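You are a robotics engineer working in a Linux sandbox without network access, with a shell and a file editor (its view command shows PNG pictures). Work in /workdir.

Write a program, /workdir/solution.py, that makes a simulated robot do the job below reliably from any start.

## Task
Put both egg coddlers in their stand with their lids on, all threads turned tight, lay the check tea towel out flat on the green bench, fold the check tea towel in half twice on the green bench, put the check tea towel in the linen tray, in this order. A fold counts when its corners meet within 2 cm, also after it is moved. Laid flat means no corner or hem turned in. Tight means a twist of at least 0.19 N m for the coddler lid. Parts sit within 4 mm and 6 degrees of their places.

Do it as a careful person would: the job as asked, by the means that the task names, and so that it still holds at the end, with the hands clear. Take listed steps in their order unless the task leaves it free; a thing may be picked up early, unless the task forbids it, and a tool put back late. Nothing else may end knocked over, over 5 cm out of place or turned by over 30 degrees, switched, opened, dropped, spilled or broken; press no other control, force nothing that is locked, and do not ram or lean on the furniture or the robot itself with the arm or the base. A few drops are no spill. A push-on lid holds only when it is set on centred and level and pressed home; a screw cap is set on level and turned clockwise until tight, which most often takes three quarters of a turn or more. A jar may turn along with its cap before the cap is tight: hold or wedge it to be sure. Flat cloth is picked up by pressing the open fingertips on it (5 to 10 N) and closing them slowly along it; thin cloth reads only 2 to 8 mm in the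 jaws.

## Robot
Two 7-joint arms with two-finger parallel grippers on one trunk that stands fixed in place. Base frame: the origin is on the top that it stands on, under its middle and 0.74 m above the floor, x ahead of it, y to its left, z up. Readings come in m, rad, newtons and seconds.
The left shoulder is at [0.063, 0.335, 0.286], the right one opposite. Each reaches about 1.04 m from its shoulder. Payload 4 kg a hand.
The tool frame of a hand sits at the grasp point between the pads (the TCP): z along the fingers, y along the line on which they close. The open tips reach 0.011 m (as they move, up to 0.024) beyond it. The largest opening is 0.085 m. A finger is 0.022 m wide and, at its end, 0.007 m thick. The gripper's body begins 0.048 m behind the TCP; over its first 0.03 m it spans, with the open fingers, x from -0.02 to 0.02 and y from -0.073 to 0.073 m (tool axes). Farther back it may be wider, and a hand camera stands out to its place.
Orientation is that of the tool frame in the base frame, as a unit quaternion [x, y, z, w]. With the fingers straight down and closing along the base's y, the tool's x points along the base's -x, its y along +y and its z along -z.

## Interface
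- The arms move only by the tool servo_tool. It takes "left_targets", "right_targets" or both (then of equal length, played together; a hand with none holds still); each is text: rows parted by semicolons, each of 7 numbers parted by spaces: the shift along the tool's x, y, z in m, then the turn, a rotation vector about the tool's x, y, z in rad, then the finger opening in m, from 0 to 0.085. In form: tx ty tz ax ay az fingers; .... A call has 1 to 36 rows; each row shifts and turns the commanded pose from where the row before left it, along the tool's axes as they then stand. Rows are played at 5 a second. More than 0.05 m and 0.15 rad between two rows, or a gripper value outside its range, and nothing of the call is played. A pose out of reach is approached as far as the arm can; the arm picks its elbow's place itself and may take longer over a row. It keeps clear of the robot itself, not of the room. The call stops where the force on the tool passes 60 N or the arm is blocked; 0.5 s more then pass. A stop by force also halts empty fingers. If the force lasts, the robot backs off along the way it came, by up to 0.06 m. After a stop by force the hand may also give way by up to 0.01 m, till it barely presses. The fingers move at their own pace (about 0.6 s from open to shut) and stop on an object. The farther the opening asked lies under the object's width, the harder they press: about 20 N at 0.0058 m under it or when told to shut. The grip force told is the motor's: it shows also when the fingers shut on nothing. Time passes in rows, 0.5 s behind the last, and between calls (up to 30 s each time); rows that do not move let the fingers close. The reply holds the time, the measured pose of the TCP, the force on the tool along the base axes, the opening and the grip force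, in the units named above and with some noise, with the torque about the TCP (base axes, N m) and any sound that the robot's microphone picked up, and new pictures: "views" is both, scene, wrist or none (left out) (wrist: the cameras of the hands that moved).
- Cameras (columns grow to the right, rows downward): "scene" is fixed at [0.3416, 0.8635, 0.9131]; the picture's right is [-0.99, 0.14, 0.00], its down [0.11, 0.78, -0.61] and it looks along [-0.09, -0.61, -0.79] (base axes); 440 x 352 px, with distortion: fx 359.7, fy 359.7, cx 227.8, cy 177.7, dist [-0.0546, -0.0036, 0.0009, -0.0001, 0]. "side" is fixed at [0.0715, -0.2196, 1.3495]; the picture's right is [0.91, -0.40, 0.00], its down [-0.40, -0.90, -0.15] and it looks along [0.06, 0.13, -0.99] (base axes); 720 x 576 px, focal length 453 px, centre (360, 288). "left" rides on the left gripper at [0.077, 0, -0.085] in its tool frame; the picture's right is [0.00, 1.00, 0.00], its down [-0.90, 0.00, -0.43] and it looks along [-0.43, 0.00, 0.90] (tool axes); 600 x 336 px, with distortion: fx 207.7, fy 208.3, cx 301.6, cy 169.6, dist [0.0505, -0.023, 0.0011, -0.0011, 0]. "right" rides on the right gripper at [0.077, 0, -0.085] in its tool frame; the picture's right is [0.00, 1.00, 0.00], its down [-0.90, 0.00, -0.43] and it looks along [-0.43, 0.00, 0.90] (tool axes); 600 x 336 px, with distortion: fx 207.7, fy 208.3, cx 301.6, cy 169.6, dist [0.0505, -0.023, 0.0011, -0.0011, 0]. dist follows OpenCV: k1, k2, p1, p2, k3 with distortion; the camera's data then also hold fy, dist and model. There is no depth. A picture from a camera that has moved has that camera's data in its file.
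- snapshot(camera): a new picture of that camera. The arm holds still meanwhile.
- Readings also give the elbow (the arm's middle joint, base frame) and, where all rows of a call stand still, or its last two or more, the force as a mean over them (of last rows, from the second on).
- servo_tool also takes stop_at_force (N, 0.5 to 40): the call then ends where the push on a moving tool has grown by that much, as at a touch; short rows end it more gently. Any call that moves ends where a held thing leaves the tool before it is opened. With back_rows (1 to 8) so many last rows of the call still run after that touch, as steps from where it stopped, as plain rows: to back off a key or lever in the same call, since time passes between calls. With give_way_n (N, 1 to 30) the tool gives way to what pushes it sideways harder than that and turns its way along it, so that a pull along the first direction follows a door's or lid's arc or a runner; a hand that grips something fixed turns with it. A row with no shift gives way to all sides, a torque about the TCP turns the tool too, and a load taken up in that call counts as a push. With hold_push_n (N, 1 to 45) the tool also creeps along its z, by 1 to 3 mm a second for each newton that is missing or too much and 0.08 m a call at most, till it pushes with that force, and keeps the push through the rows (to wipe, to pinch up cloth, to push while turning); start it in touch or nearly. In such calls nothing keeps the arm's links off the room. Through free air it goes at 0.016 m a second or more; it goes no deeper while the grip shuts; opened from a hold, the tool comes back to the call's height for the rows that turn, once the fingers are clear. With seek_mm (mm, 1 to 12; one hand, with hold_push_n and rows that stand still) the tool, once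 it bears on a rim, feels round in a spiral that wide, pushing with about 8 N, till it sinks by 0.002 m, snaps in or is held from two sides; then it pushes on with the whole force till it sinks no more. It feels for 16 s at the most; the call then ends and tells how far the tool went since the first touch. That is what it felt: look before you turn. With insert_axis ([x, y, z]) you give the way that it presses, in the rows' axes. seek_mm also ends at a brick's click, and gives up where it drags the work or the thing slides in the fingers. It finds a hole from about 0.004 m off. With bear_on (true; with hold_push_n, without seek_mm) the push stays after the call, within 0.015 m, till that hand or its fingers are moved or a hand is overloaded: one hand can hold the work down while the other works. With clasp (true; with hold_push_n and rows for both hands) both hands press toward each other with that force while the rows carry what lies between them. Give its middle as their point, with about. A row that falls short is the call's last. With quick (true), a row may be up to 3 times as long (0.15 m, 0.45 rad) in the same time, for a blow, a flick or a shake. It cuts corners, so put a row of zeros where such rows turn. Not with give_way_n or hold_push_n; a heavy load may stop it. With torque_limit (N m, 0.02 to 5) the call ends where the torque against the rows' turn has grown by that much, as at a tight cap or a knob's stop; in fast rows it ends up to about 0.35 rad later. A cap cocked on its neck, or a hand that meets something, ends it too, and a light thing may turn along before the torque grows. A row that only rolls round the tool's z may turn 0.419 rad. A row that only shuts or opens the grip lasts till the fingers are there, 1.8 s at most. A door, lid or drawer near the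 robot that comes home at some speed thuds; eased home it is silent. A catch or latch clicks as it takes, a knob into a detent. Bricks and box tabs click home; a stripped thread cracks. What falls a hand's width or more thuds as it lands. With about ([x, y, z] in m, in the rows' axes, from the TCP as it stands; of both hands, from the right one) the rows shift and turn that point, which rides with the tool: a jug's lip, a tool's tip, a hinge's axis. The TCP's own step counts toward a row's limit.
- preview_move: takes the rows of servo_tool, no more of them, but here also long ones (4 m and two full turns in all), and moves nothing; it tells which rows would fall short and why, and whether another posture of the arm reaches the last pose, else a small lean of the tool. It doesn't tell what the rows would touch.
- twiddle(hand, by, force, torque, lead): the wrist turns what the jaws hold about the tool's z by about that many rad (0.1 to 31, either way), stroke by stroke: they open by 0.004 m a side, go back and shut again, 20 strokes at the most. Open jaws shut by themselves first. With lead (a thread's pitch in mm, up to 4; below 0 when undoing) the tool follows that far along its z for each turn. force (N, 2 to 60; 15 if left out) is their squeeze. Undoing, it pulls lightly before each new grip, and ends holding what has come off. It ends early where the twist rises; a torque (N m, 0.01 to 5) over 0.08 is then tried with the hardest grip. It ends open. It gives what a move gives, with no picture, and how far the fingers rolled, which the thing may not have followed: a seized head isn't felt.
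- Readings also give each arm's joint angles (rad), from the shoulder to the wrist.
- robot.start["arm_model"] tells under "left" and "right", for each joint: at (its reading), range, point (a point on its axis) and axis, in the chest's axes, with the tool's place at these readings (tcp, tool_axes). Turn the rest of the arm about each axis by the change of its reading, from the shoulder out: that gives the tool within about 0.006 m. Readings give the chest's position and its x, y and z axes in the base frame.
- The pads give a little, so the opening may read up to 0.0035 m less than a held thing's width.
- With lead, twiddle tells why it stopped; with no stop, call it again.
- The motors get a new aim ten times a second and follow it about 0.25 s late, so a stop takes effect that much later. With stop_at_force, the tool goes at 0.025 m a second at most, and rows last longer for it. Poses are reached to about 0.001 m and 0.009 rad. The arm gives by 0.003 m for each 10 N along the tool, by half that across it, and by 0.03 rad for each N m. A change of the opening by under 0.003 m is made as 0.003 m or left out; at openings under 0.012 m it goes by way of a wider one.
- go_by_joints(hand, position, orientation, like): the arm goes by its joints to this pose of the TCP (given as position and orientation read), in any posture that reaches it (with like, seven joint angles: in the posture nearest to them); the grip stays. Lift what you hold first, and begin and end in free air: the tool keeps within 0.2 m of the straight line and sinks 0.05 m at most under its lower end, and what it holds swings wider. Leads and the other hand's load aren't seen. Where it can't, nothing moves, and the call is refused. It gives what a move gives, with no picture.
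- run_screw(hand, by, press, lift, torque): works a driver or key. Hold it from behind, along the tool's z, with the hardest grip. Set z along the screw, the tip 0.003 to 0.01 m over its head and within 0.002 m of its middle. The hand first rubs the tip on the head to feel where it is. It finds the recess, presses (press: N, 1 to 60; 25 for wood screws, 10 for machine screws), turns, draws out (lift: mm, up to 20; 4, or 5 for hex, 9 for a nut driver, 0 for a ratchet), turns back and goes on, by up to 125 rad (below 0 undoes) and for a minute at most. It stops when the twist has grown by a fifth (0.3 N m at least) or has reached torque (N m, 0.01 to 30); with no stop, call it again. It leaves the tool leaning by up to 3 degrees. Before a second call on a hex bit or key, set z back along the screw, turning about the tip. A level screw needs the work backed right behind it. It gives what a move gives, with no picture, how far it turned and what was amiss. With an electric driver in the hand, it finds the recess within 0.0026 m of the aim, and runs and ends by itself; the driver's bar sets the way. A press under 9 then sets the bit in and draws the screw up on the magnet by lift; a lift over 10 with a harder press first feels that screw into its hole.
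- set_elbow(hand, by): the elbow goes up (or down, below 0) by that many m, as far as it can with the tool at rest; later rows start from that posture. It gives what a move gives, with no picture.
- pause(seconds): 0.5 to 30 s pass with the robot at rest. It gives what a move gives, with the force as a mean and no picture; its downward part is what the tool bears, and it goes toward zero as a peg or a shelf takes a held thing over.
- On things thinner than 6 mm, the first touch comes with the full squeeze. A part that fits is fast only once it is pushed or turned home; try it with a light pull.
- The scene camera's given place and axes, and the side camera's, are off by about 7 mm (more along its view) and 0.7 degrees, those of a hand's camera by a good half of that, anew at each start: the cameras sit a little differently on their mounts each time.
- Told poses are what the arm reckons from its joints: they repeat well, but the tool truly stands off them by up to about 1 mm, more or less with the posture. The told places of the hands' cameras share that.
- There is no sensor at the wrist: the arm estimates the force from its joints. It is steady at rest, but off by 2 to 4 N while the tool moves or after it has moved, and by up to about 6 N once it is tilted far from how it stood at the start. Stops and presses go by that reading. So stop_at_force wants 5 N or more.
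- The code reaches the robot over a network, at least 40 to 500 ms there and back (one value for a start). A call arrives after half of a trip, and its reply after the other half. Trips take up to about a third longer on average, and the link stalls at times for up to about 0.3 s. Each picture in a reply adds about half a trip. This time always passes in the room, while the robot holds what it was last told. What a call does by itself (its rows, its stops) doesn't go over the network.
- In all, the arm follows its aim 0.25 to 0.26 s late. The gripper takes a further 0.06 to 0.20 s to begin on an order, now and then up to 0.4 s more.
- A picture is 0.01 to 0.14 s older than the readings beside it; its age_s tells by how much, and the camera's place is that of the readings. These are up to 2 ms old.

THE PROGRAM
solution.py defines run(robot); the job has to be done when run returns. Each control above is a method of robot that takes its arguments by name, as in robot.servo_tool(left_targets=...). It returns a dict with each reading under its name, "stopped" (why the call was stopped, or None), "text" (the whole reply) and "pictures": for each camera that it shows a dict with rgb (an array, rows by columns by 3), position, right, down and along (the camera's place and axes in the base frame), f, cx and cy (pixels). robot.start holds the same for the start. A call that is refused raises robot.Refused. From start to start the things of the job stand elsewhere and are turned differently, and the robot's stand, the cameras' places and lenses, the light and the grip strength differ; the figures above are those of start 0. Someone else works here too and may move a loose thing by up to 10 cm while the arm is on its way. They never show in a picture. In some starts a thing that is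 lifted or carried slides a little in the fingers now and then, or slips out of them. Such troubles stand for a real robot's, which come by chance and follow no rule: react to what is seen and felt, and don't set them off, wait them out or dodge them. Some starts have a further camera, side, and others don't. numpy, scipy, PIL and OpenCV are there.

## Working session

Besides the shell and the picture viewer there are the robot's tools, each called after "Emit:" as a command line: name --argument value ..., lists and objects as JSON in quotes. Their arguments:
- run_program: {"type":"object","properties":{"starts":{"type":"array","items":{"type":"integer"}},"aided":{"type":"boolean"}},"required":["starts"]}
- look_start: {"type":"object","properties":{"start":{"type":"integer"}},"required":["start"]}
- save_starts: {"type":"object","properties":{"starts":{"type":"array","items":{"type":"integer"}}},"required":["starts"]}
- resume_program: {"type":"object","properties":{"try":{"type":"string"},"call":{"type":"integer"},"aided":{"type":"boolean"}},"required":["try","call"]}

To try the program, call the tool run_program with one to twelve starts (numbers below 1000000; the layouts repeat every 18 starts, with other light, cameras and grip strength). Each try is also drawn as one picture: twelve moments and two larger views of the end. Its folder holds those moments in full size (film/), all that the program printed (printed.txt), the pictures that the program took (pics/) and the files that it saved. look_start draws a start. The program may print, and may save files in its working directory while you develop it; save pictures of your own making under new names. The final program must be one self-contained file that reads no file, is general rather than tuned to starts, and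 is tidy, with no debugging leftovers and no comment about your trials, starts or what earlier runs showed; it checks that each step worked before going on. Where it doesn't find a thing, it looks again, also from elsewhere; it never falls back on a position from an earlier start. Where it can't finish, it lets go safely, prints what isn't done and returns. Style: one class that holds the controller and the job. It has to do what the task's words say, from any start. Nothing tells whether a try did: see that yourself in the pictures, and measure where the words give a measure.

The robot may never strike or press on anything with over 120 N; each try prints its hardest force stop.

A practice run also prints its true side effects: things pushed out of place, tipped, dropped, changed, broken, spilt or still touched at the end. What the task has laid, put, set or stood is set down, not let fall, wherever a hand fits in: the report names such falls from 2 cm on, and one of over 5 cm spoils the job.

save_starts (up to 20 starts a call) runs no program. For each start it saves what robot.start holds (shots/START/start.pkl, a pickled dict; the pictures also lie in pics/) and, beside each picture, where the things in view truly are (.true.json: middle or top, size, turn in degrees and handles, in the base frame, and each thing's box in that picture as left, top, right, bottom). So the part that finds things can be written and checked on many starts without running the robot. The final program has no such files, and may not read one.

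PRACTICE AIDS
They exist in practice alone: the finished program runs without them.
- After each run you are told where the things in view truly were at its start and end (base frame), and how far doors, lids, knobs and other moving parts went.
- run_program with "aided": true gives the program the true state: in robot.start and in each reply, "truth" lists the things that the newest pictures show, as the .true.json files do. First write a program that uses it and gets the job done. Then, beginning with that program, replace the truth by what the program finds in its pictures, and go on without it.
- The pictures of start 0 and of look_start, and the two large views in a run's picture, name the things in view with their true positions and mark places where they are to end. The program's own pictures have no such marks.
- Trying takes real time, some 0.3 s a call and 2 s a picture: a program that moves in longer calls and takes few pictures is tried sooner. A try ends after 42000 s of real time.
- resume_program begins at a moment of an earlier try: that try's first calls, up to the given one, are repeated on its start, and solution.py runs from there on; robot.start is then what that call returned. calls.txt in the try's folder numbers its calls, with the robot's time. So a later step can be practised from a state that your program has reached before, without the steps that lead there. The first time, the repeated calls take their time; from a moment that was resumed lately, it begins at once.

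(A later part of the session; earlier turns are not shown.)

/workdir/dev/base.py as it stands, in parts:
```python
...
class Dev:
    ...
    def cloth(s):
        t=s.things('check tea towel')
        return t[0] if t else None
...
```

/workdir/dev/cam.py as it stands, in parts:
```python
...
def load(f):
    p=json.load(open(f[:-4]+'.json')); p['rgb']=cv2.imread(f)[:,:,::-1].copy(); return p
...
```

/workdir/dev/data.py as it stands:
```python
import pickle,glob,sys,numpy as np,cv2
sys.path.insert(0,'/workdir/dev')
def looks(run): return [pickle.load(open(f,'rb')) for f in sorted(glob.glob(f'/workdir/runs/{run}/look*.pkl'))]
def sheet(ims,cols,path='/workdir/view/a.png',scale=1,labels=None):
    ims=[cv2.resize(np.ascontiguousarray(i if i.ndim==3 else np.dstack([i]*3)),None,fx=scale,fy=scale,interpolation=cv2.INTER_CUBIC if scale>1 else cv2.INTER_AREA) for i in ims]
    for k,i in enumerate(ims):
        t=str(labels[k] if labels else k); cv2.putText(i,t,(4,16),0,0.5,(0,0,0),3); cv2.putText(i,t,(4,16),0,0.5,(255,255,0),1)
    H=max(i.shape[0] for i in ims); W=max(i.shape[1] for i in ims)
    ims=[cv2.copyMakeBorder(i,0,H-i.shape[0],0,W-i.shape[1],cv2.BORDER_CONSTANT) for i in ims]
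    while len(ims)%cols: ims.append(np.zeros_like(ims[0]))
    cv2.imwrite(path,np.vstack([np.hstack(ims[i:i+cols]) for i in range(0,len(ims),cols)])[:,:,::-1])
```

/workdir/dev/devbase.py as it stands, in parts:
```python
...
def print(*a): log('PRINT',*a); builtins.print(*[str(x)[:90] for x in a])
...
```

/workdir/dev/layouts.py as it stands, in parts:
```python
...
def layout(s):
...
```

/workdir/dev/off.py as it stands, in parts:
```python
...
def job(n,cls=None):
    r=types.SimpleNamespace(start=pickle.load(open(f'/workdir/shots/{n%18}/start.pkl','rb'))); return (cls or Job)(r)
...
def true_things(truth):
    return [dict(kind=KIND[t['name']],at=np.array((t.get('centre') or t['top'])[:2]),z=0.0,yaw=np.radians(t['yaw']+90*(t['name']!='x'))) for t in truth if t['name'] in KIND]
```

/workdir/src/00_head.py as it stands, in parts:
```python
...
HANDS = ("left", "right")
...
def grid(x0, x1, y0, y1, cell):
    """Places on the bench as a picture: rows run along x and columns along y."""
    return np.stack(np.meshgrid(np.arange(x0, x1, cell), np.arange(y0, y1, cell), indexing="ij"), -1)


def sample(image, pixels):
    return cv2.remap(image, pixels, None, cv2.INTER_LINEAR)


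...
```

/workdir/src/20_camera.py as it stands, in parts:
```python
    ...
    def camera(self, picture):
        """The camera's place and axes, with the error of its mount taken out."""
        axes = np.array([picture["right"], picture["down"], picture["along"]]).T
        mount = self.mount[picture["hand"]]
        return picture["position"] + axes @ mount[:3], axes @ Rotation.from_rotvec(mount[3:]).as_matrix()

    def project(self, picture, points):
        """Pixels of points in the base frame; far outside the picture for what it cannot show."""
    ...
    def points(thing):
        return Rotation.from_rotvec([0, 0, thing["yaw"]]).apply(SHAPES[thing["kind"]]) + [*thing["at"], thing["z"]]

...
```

View /workdir/view/a.png

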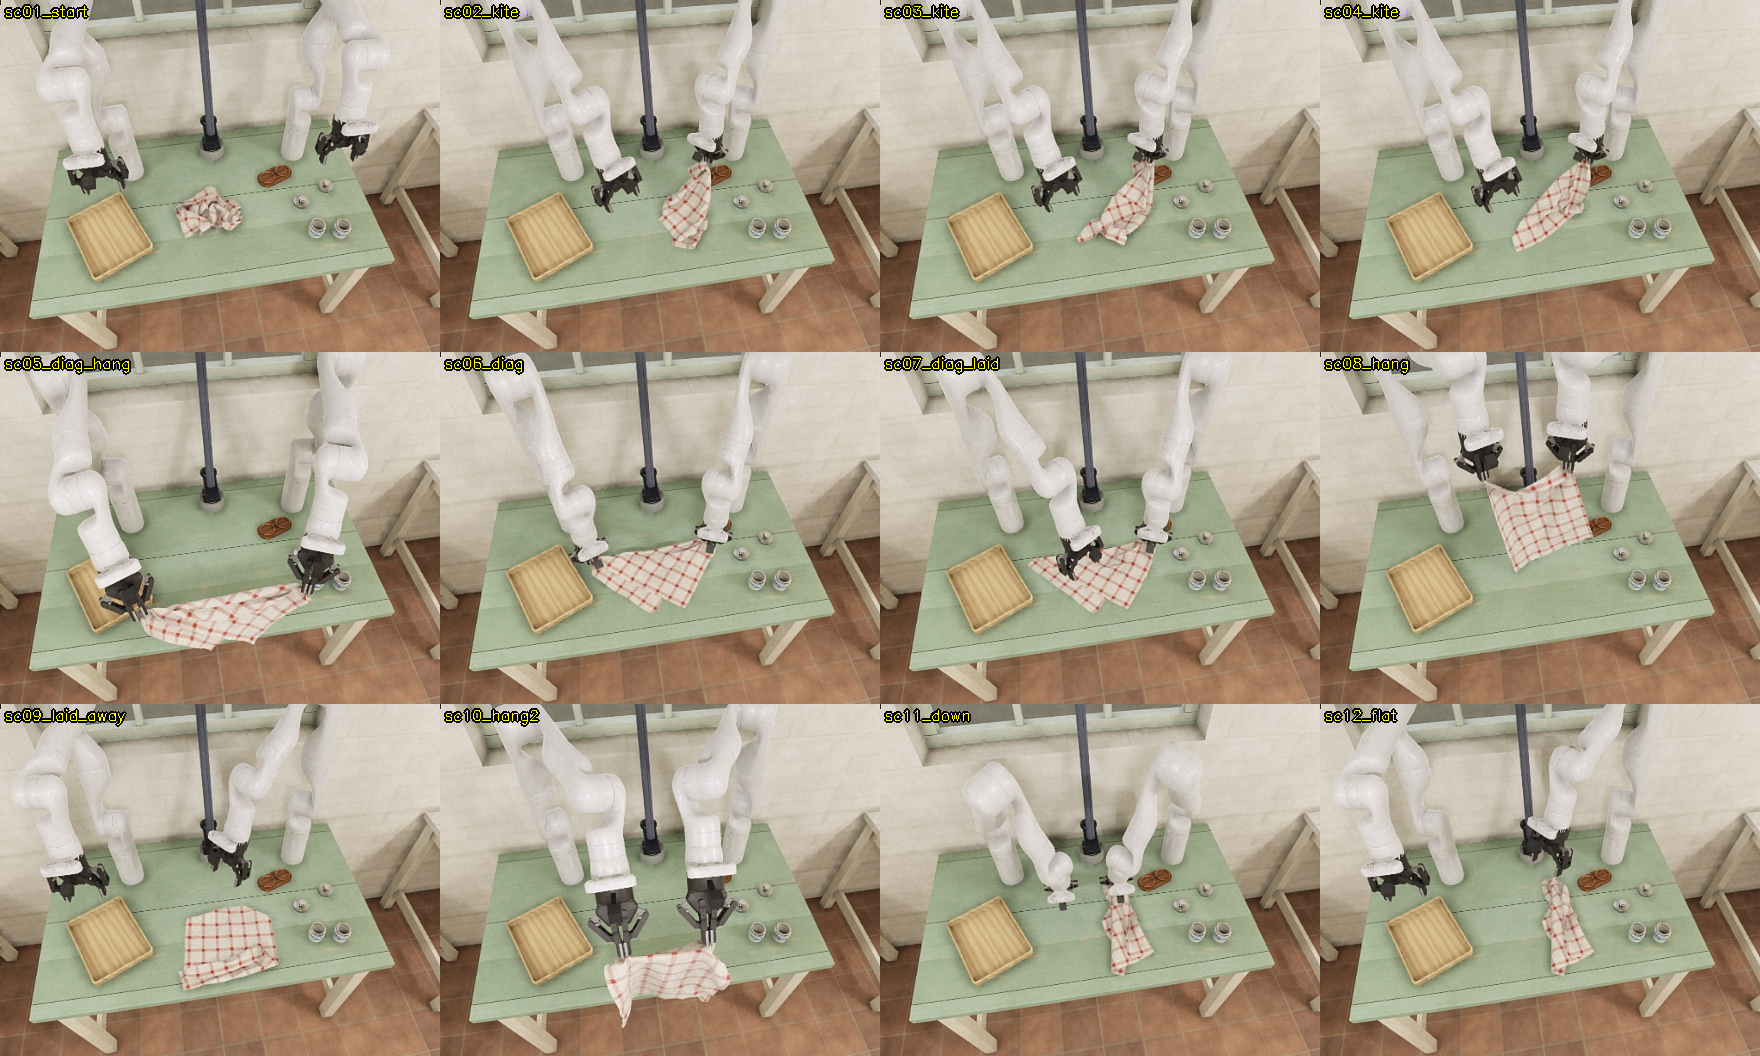

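View /workdir/view/b.png

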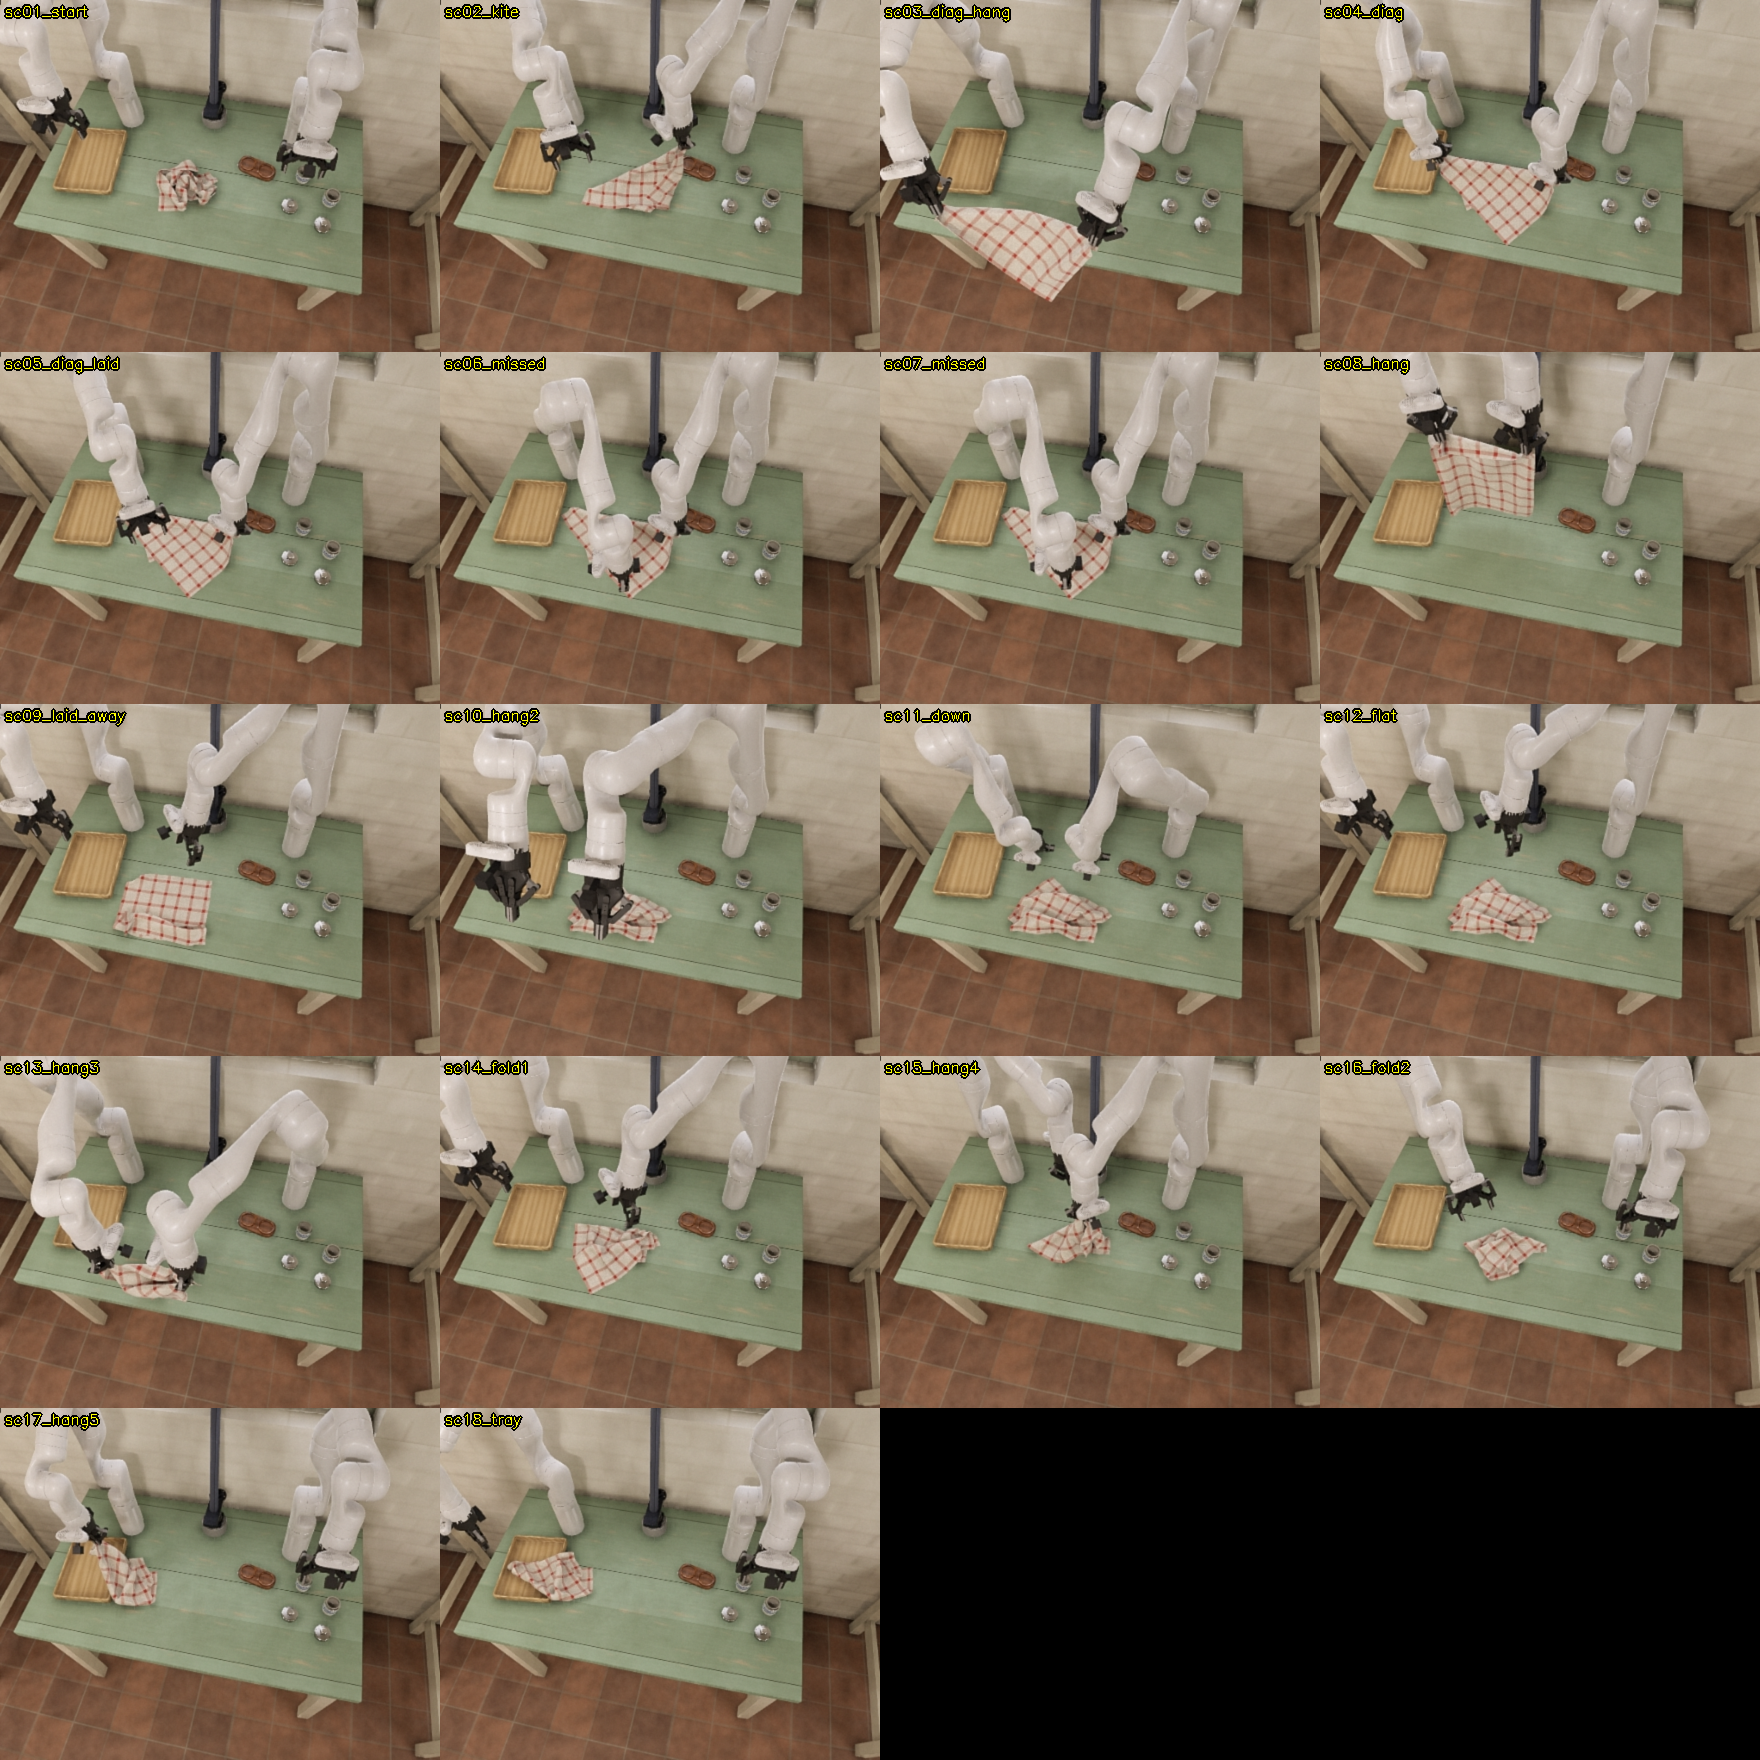

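```bash
cd /workdir && python3 - <<'E'
import sys,glob,cv2
sys.path.insert(0,'dev')
from data import *
ims=[];lab=[]
for s in (73,76,80,81,82,90):
    fs=sorted(glob.glob(f'runs/012_start{s}/sc*.png'))
    k=[i for i,f in enumerate(fs) if 'diag_hang' in f][0]
    for f in fs[k-1:k+3]:
        ims.append(cv2.imread(f)[60:320,40:400,::-1]); lab.append(f'{s} '+f.split('/')[-1][5:-4])
sheet(ims,4,labels=lab,scale=1.1)
E
```

```text
(no output)
```

View /workdir/view/a.png

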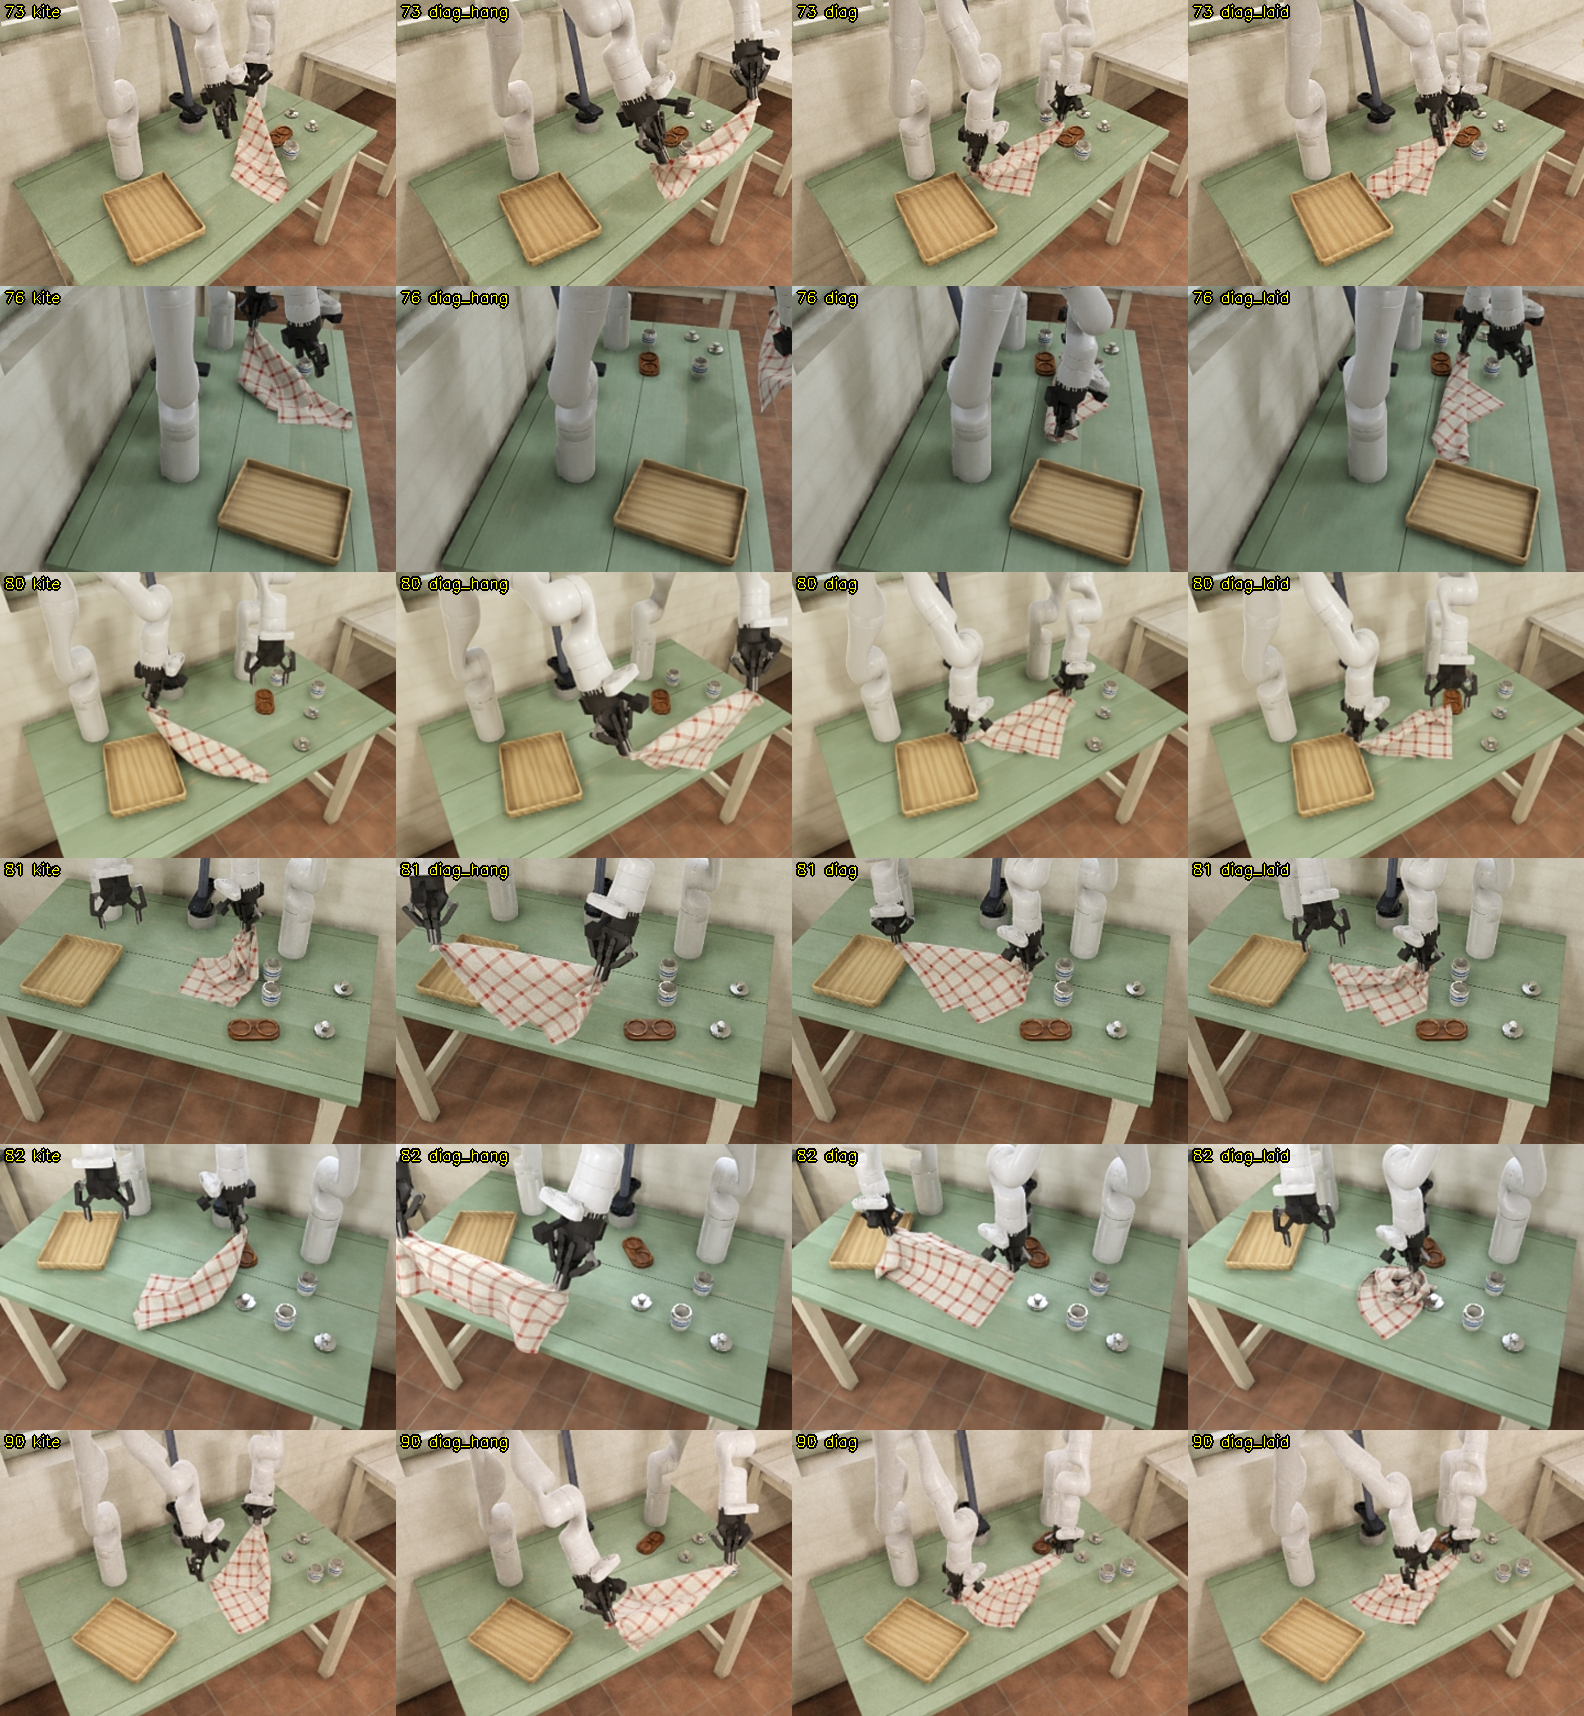

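```bash
cd /workdir
cat dev/off.py; python3 - <<'E'
import sys,glob,cv2
sys.path.insert(0,'dev')
from data import *
L=looks('012_start72'); print([ (l['tag'],l['hand']) for l in L]); print([t for t in L[0]['truth'] if 'towel' in t['name']])
import os
print(sorted(os.listdir('runs')))
for r in ('009_start18','010_start36'):
    print([(l['hand'],np.round(l['pose'],2).tolist()) for l in looks(r)][:12])
E
```

```text
import sys,types,time,os; sys.path.insert(0,'/workdir/dev')
from data import *
exec(''.join(open(f).read() for f in sorted(glob.glob('/workdir/src/*.py'))))
np.set_printoptions(precision=4, suppress=True, linewidth=200)
def job(n,cls=None):
    r=types.SimpleNamespace(start=pickle.load(open(f'/workdir/shots/{n%18}/start.pkl','rb'))); return (cls or Job)(r)
KIND={'egg coddler':'jar','coddler lid':'lid','coddler stand':'stand','dry tray':'tray'}
def true_things(truth):
    return [dict(kind=KIND[t['name']],at=np.array((t.get('centre') or t['top'])[:2]),z=0.0,yaw=np.radians(t['yaw']+90*(t['name']!='x'))) for t in truth if t['name'] in KIND]
[('heap', 'left'), ('heap', 'right'), ('kite', 'right'), ('kite', 'right'), ('kite', 'right'), ('diag_laid', 'right'), ('laid_away', 'left'), ('flat', 'left')]
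[{'name': 'check tea towel', 'centre': [0.302, -0.044, 0.018], 'corners': [[0.358, 0.062, 0.013], [0.205, -0.01, 0.015], [0.277, -0.173, 0.016], [0.389, -0.141, 0.001]], 'top_z': 0.055, 'own_corners': [[0.331, 0.069, 0.003], [0.247, 0.047, 0.001], [0.262, 0.001, 0.034], [0.377, -0.112, 0.001]], 'lies_open': 0.24}]
['002_start0', '003_start0', '003_start1', '004_start0', '004_start1', '004_start11', '004_start12', '004_start13', '004_start15', '004_start2', '004_start4', '004_start6', '004_start7', '004_start8', '004_start9', '005_start1', '005_start12', '005_start6', '005_start9', '006_start1', '006_start12', '006_start9', '007_start0', '007_start1', '007_start12', '008_start0', '008_start1', '008_start12', '008_start9', '009_start18', '009_start20', '009_start21', '009_start22', '009_start23', '009_start24', '009_start26', '009_start28', '009_start31', '009_start32', '009_start34', '009_start35', '010_start36', '010_start37', '010_start38', '010_start39', '010_start40', '010_start42', '010_start43', '010_start45', '010_start47', '010_start48', '010_start49', '010_start51', '011_start58', '011_start61', '011_start65', '011_start66', '011_start67', '011_start69', '012_start72', '012_start73', '012_start76', '012_start80', '012_start81', '012_start82', '012_start87', '012_start90']
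[('right', [0.38, -0.3, 0.33, -0.0, 0.15]), ('left', [0.38, 0.33, 0.33, -0.0, 0.15]), ('right', [0.3, -0.1, 0.33, 1.57, 0.2]), ('right', [0.36, -0.02, 0.2, -0.0, 0.1]), ('right', [0.33, -0.0, 0.2, -1.57, 0.5]), ('right', [0.3, -0.32, 0.33, -1.57, 0.2]), ('left', [0.25, 0.56, 0.33, 1.57, 0.2]), ('left', [0.3, 0.32, 0.33, 1.57, 0.2]), ('left', [0.33, 0.0, 0.2, 1.57, 0.5]), ('left', [0.36, 0.02, 0.2, -0.01, 0.1]), ('left', [0.3, 0.16, 0.33, -1.57, 0.2]), ('left', [0.44, 0.31, 0.13, 0.4, -0.0])]
[('right', [0.38, -0.33, 0.33, 0.0, 0.15]), ('left', [0.38, 0.33, 0.33, -0.0, 0.15]), ('right', [0.28, -0.04, 0.2, -0.66, 0.45]), ('right', [0.32, -0.04, 0.2, 0.84, -0.1]), ('right', [0.33, -0.08, 0.2, 2.34, 0.45]), ('right', [0.29, -0.18, 0.2, 1.44, 0.7]), ('left', [0.33, -0.04, 0.2, -2.51, 0.45]), ('left', [0.32, -0.07, 0.2, -1.01, -0.1]), ('left', [0.27, -0.06, 0.2, -0.1, 0.45]), ('left', [0.31, 0.06, 0.2, -1.61, 0.7]), ('right', [0.38, -0.38, 0.33, -0.0, 0.15]), ('left', [0.32, 0.14, 0.33, -1.57, 0.2])]
```

```bash
cd /workdir && python3 - <<'E'
exec(open('dev/off.py').read())
ims=[];lab=[]
for r in sorted(glob.glob('runs/010_*')):
    r=r[5:]; n=int(r.split('start')[1]); j=job(n)
    L=looks(r); l=min(L[:10],key=lambda l:abs(l['pose'][4]+0.1)+abs(l['pose'][2]-0.2))
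    t=[t for t in l['truth'] if 'towel' in t['name']][0]; c=np.array(t['own_corners']); m=np.array(t['centre'])
    P=grid(m[0]-.16,m[0]+.16,m[1]-.16,m[1]+.16,0.0008)
    px=j.project(l,np.dstack([P,np.full(P.shape[:2],0.005)])); im=sample(l['rgb'],px).copy()
    o=j.camera(l)[0]
    for k,p in enumerate(c):
        q=o[:2]+(p[:2]-o[:2])*(o[2]-0.005)/(o[2]-p[2]); u=np.int32((q-P[0,0])/0.0008)[::-1]
        cv2.circle(im,tuple(map(int,u)),7,(0,0,255),1); cv2.putText(im,str(k),(int(u[0])+8,int(u[1])),0,0.5,(0,0,255),1)
    ims.append(im[:400,:400]); lab.append(n)
sheet(ims,4,labels=lab)
E
```

```text
(no output)
```

View /workdir/view/a.png

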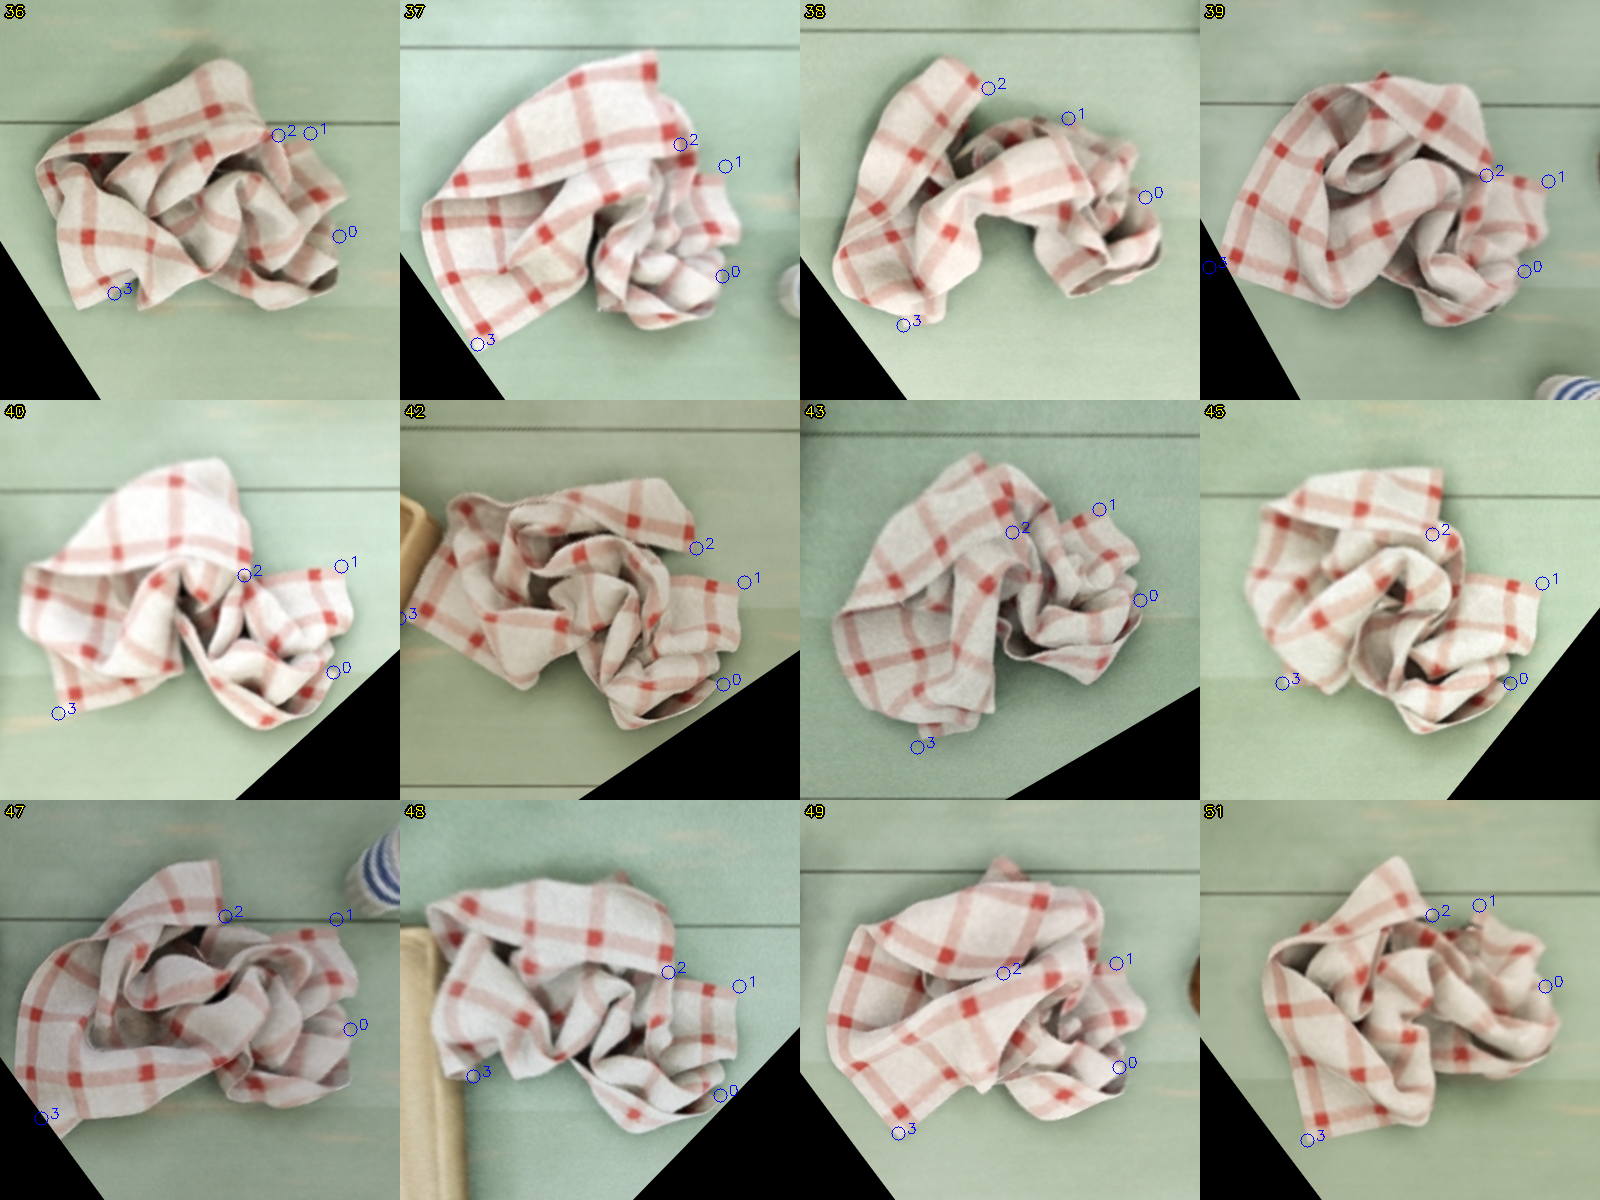

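```bash
cd /workdir && cat dev/layouts.py dev/fake.py && python3 - <<'E'
exec(open('dev/off.py').read())
from layouts import layout
ims=[]
for n in range(18):
    T=layout(n); T=T if isinstance(T,list) else list(T.values())
    if n==0: print(type(layout(n)), str(layout(n))[:300])
E
```

```text
import json, glob, numpy as np
def layout(s):
    th={}
    for f in sorted(glob.glob(f'/workdir/shots/{s}/pics/*.true.json')):
        for t in json.load(open(f))['things']:
            t.pop('box',None); th.setdefault(t['name'],[])
            if t not in th[t['name']]: th[t['name']].append(t)
    if 'green bench' not in th: th['green bench']=[{'top':[0.235,0.0,0]}]
    return th
"""Kinematic stand-in for the robot, to test planning offline."""
import sys,pickle,json,os,time
sys.path.insert(0,'/workdir/dev')
from layouts import layout
os.makedirs('/tmp/fake',exist_ok=True); os.chdir('/tmp/fake')
exec(open('/workdir/solution.py').read())
class Fake:
    class Refused(Exception): pass
    def __init__(s,n):
        s.start=pickle.load(open(f'/workdir/shots/{n}/start.pkl','rb'))
        s.start['truth']=[dict(t,name=k) for k,v in layout(n).items() for t in v]
        s.job=None; s.t=0
    def state(s,h,q,gap):
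        P,A,tcp,R=s.job.chain(h,q[None])
        return {h+'_position':tcp[0].tolist(),h+'_orientation':Rotation.from_matrix(R[0]).as_quat().tolist(),h+'_joint angles':q.tolist(),h+'_finger_gap':gap,'stopped':None,'time_s':s.t}
    def servo_tool(s,**kw):
        out={}
        for h in HANDS:
            if h+'_targets' not in kw: continue
            rows=np.array([r.split() for r in kw[h+'_targets'].split(';')],float); assert len(rows)<=36
            p=np.array(s.job.now[h+'_position']); R=Rotation.from_quat(s.job.now[h+'_orientation']); path=[]
            for r in rows:
                assert norm(r[:3])<=0.05 and (norm(r[3:6])<=0.15 or (norm(r[:5])<1e-6 and abs(r[5])<0.419)),r
                p=p+R.apply(r[:3]); R=R*Rotation.from_rotvec(r[3:6]); a=R.as_matrix(); yaw=np.arctan2(a[0,1],-a[1,1])
                path.append(np.r_[p,yaw,np.arctan2(a[:2,2]@heading(yaw),-a[2,2])])
            q=s.job.follow(h,np.array(path)[None])[0][0,-1]
            g=rows[-1,6] or getattr(s.job,'expect',0.002)
            out.update(s.state(h,q,g))
        s.t+=len(rows)*0.2+0.8; out['time_s']=s.t
        return out
    def go_by_joints(s,hand,position,orientation,like):
        a=Rotation.from_quat(orientation).as_matrix(); yaw=np.arctan2(a[0,1],-a[1,1])
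        p=np.r_[position,yaw,np.arctan2(a[:2,2]@heading(yaw),-a[2,2])]; s.t+=9
        return s.state(hand,s.job.follow(hand,np.tile(p,(1,8,1)),np.array(like))[0][0,-1],s.job.gap(hand))
    def set_elbow(s,hand,by):
        q=np.array(s.job.now[hand+'_joint angles']); p=s.job.pose(hand); s.t+=3
        for _ in range(30):
            c=np.tile(q,(3,1)); c[:,2]+=[-0.1,0,0.1]; c=s.job.follow(hand,np.tile(p,(3,1,1)),c)[0][:,-1]
            q=c[np.argmax(s.job.chain(hand,c)[0][:,3,2])]
        return s.state(hand,q,s.job.gap(hand))
    def snapshot(s,camera): s.t+=0.5; return {'pictures':{camera:{}}}
<class 'dict'> {'coddler stand': [{'name': 'coddler stand', 'centre': [0.172, 0.228, 0.01], 'size': [0.072, 0.144, 0.02], 'yaw': -160.0, 'tilt': 0, 'foot_top_z': [0.0, 0.02]}], 'egg coddler': [{'name': 'egg coddler', 'centre': [0.439, 0.31, 0.029], 'size': [0.054, 0.053, 0.058], 'yaw': 176.0, 'tilt': 0, 'foot_top_
```

```bash
cd /workdir && python3 - <<'E'
exec(open('dev/off.py').read())
from layouts import layout
ims=[]; S=0.0035
def px(p): return np.int32(np.c_[(np.atleast_2d(p)[:,1]+0.6)/S,(np.atleast_2d(p)[:,0]+0.1)/S])
for n in range(18):
    L=layout(n); j=job(n); im=np.full((210,340,3),255,np.uint8)
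    b=L['green bench'][0]['top']; cv2.fillPoly(im,[px(np.array([(b[0]+a*.34,b[1]+c*.59) for a,c in((1,1),(1,-1),(-1,-1),(-1,1))]))],(190,225,190))
    for y in np.arange(-0.4,0.41,0.1): cv2.line(im,*map(tuple,px(np.array([(-0.1,y),(0.65,y)])).tolist()),(170,200,170),1)
    for x in np.arange(0,0.61,0.1): cv2.line(im,*map(tuple,px(np.array([(x,-0.6),(x,0.6)])).tolist()),(170,200,170),1)
    for t in true_things([t for v in L.values() for t in v if 'name' in t]):
        cv2.fillConvexPoly(im,cv2.convexHull(px(j.points(t)[:,:2])),dict(tray=(220,170,90),stand=(130,70,30),jar=(60,60,200),lid=(150,150,150))[t['kind']])
    for c,r in (((0,0),.055),(j.base['left'],.05),(j.base['right'],.05)): cv2.circle(im,tuple(px(np.array(c))[0].tolist()),int(r/S),(0,0,0),-1)
    c=np.array(L['check tea towel'][0]['centre']); cv2.circle(im,tuple(px(c[:2])[0].tolist()),int(0.1/S),(220,0,0),1)
    ims.append(im)
sheet(ims,5)
E
```

```text
(no output)
```

View /workdir/view/a.png

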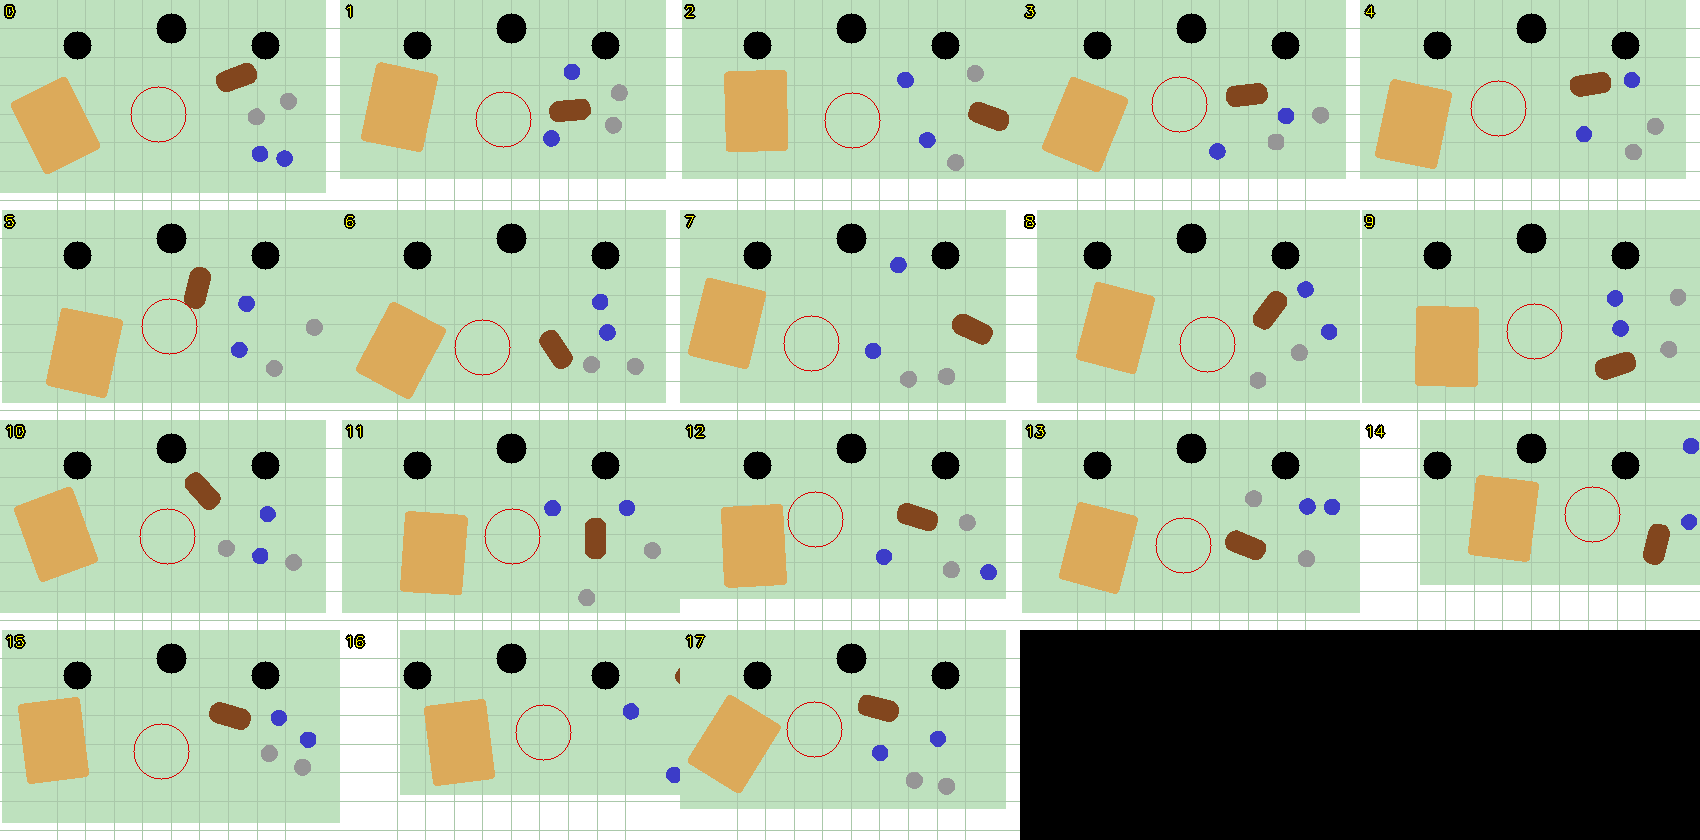

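```bash
cd /workdir
sed -n 40,48p runs/012_start87/calls.txt | cut -c1-150; python3 - <<'E'
exec(open('dev/off.py').read())
for n in (0,15,14):
    s=pickle.load(open(f'shots/{n}/start.pkl','rb')); j=job(n); print(s['chest position'],j.base,j.arms['left']['range'].T)
s=pickle.load(open(f'shots/15/start.pkl','rb'))
open('dev/model.py','w').write('MODEL=%r\nCHEST=%r\n'%({h:{k:np.array(v).tolist() for k,v in s['arm_model'][h].items()} for h in HANDS},list(map(float,s['chest position']))))
E
wc dev/model.py
```

```text
40 115.1 s servo_tool
41 120.1 s servo_tool
42 124.0 s servo_tool
43 127.4 s servo_tool
44 127.5 s snapshot
45 133.7 s servo_tool
46 135.7 s servo_tool
47 137.2 s servo_tool
48 140.4 s servo_tool
[0.0002, -0.0, 0.2859] {'left': array([0.0602, 0.33  ]), 'right': array([ 0.0602, -0.33  ])} [[-3.0543 -2.1991 -3.0543  0.0349 -3.0543 -2.042  -3.0543]
 [ 3.0543  2.1991  3.0543  2.5307  3.0543  2.042   3.0543]]
[0.0, -0.0001, 0.2858] {'left': array([0.06  , 0.3299]), 'right': array([ 0.06  , -0.3301])} [[-3.0543 -2.1991 -3.0543  0.0349 -3.0543 -2.042  -3.0543]
 [ 3.0543  2.1991  3.0543  2.5307  3.0543  2.042   3.0543]]
[-0.0, -0.0001, 0.286] {'left': array([0.06  , 0.3299]), 'right': array([ 0.06  , -0.3301])} [[-3.0543 -2.1991 -3.0543  0.0349 -3.0543 -2.042  -3.0543]
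 [ 3.0543  2.1991  3.0543  2.5307  3.0543  2.042   3.0543]]
   2  183 1610 dev/model.py
```

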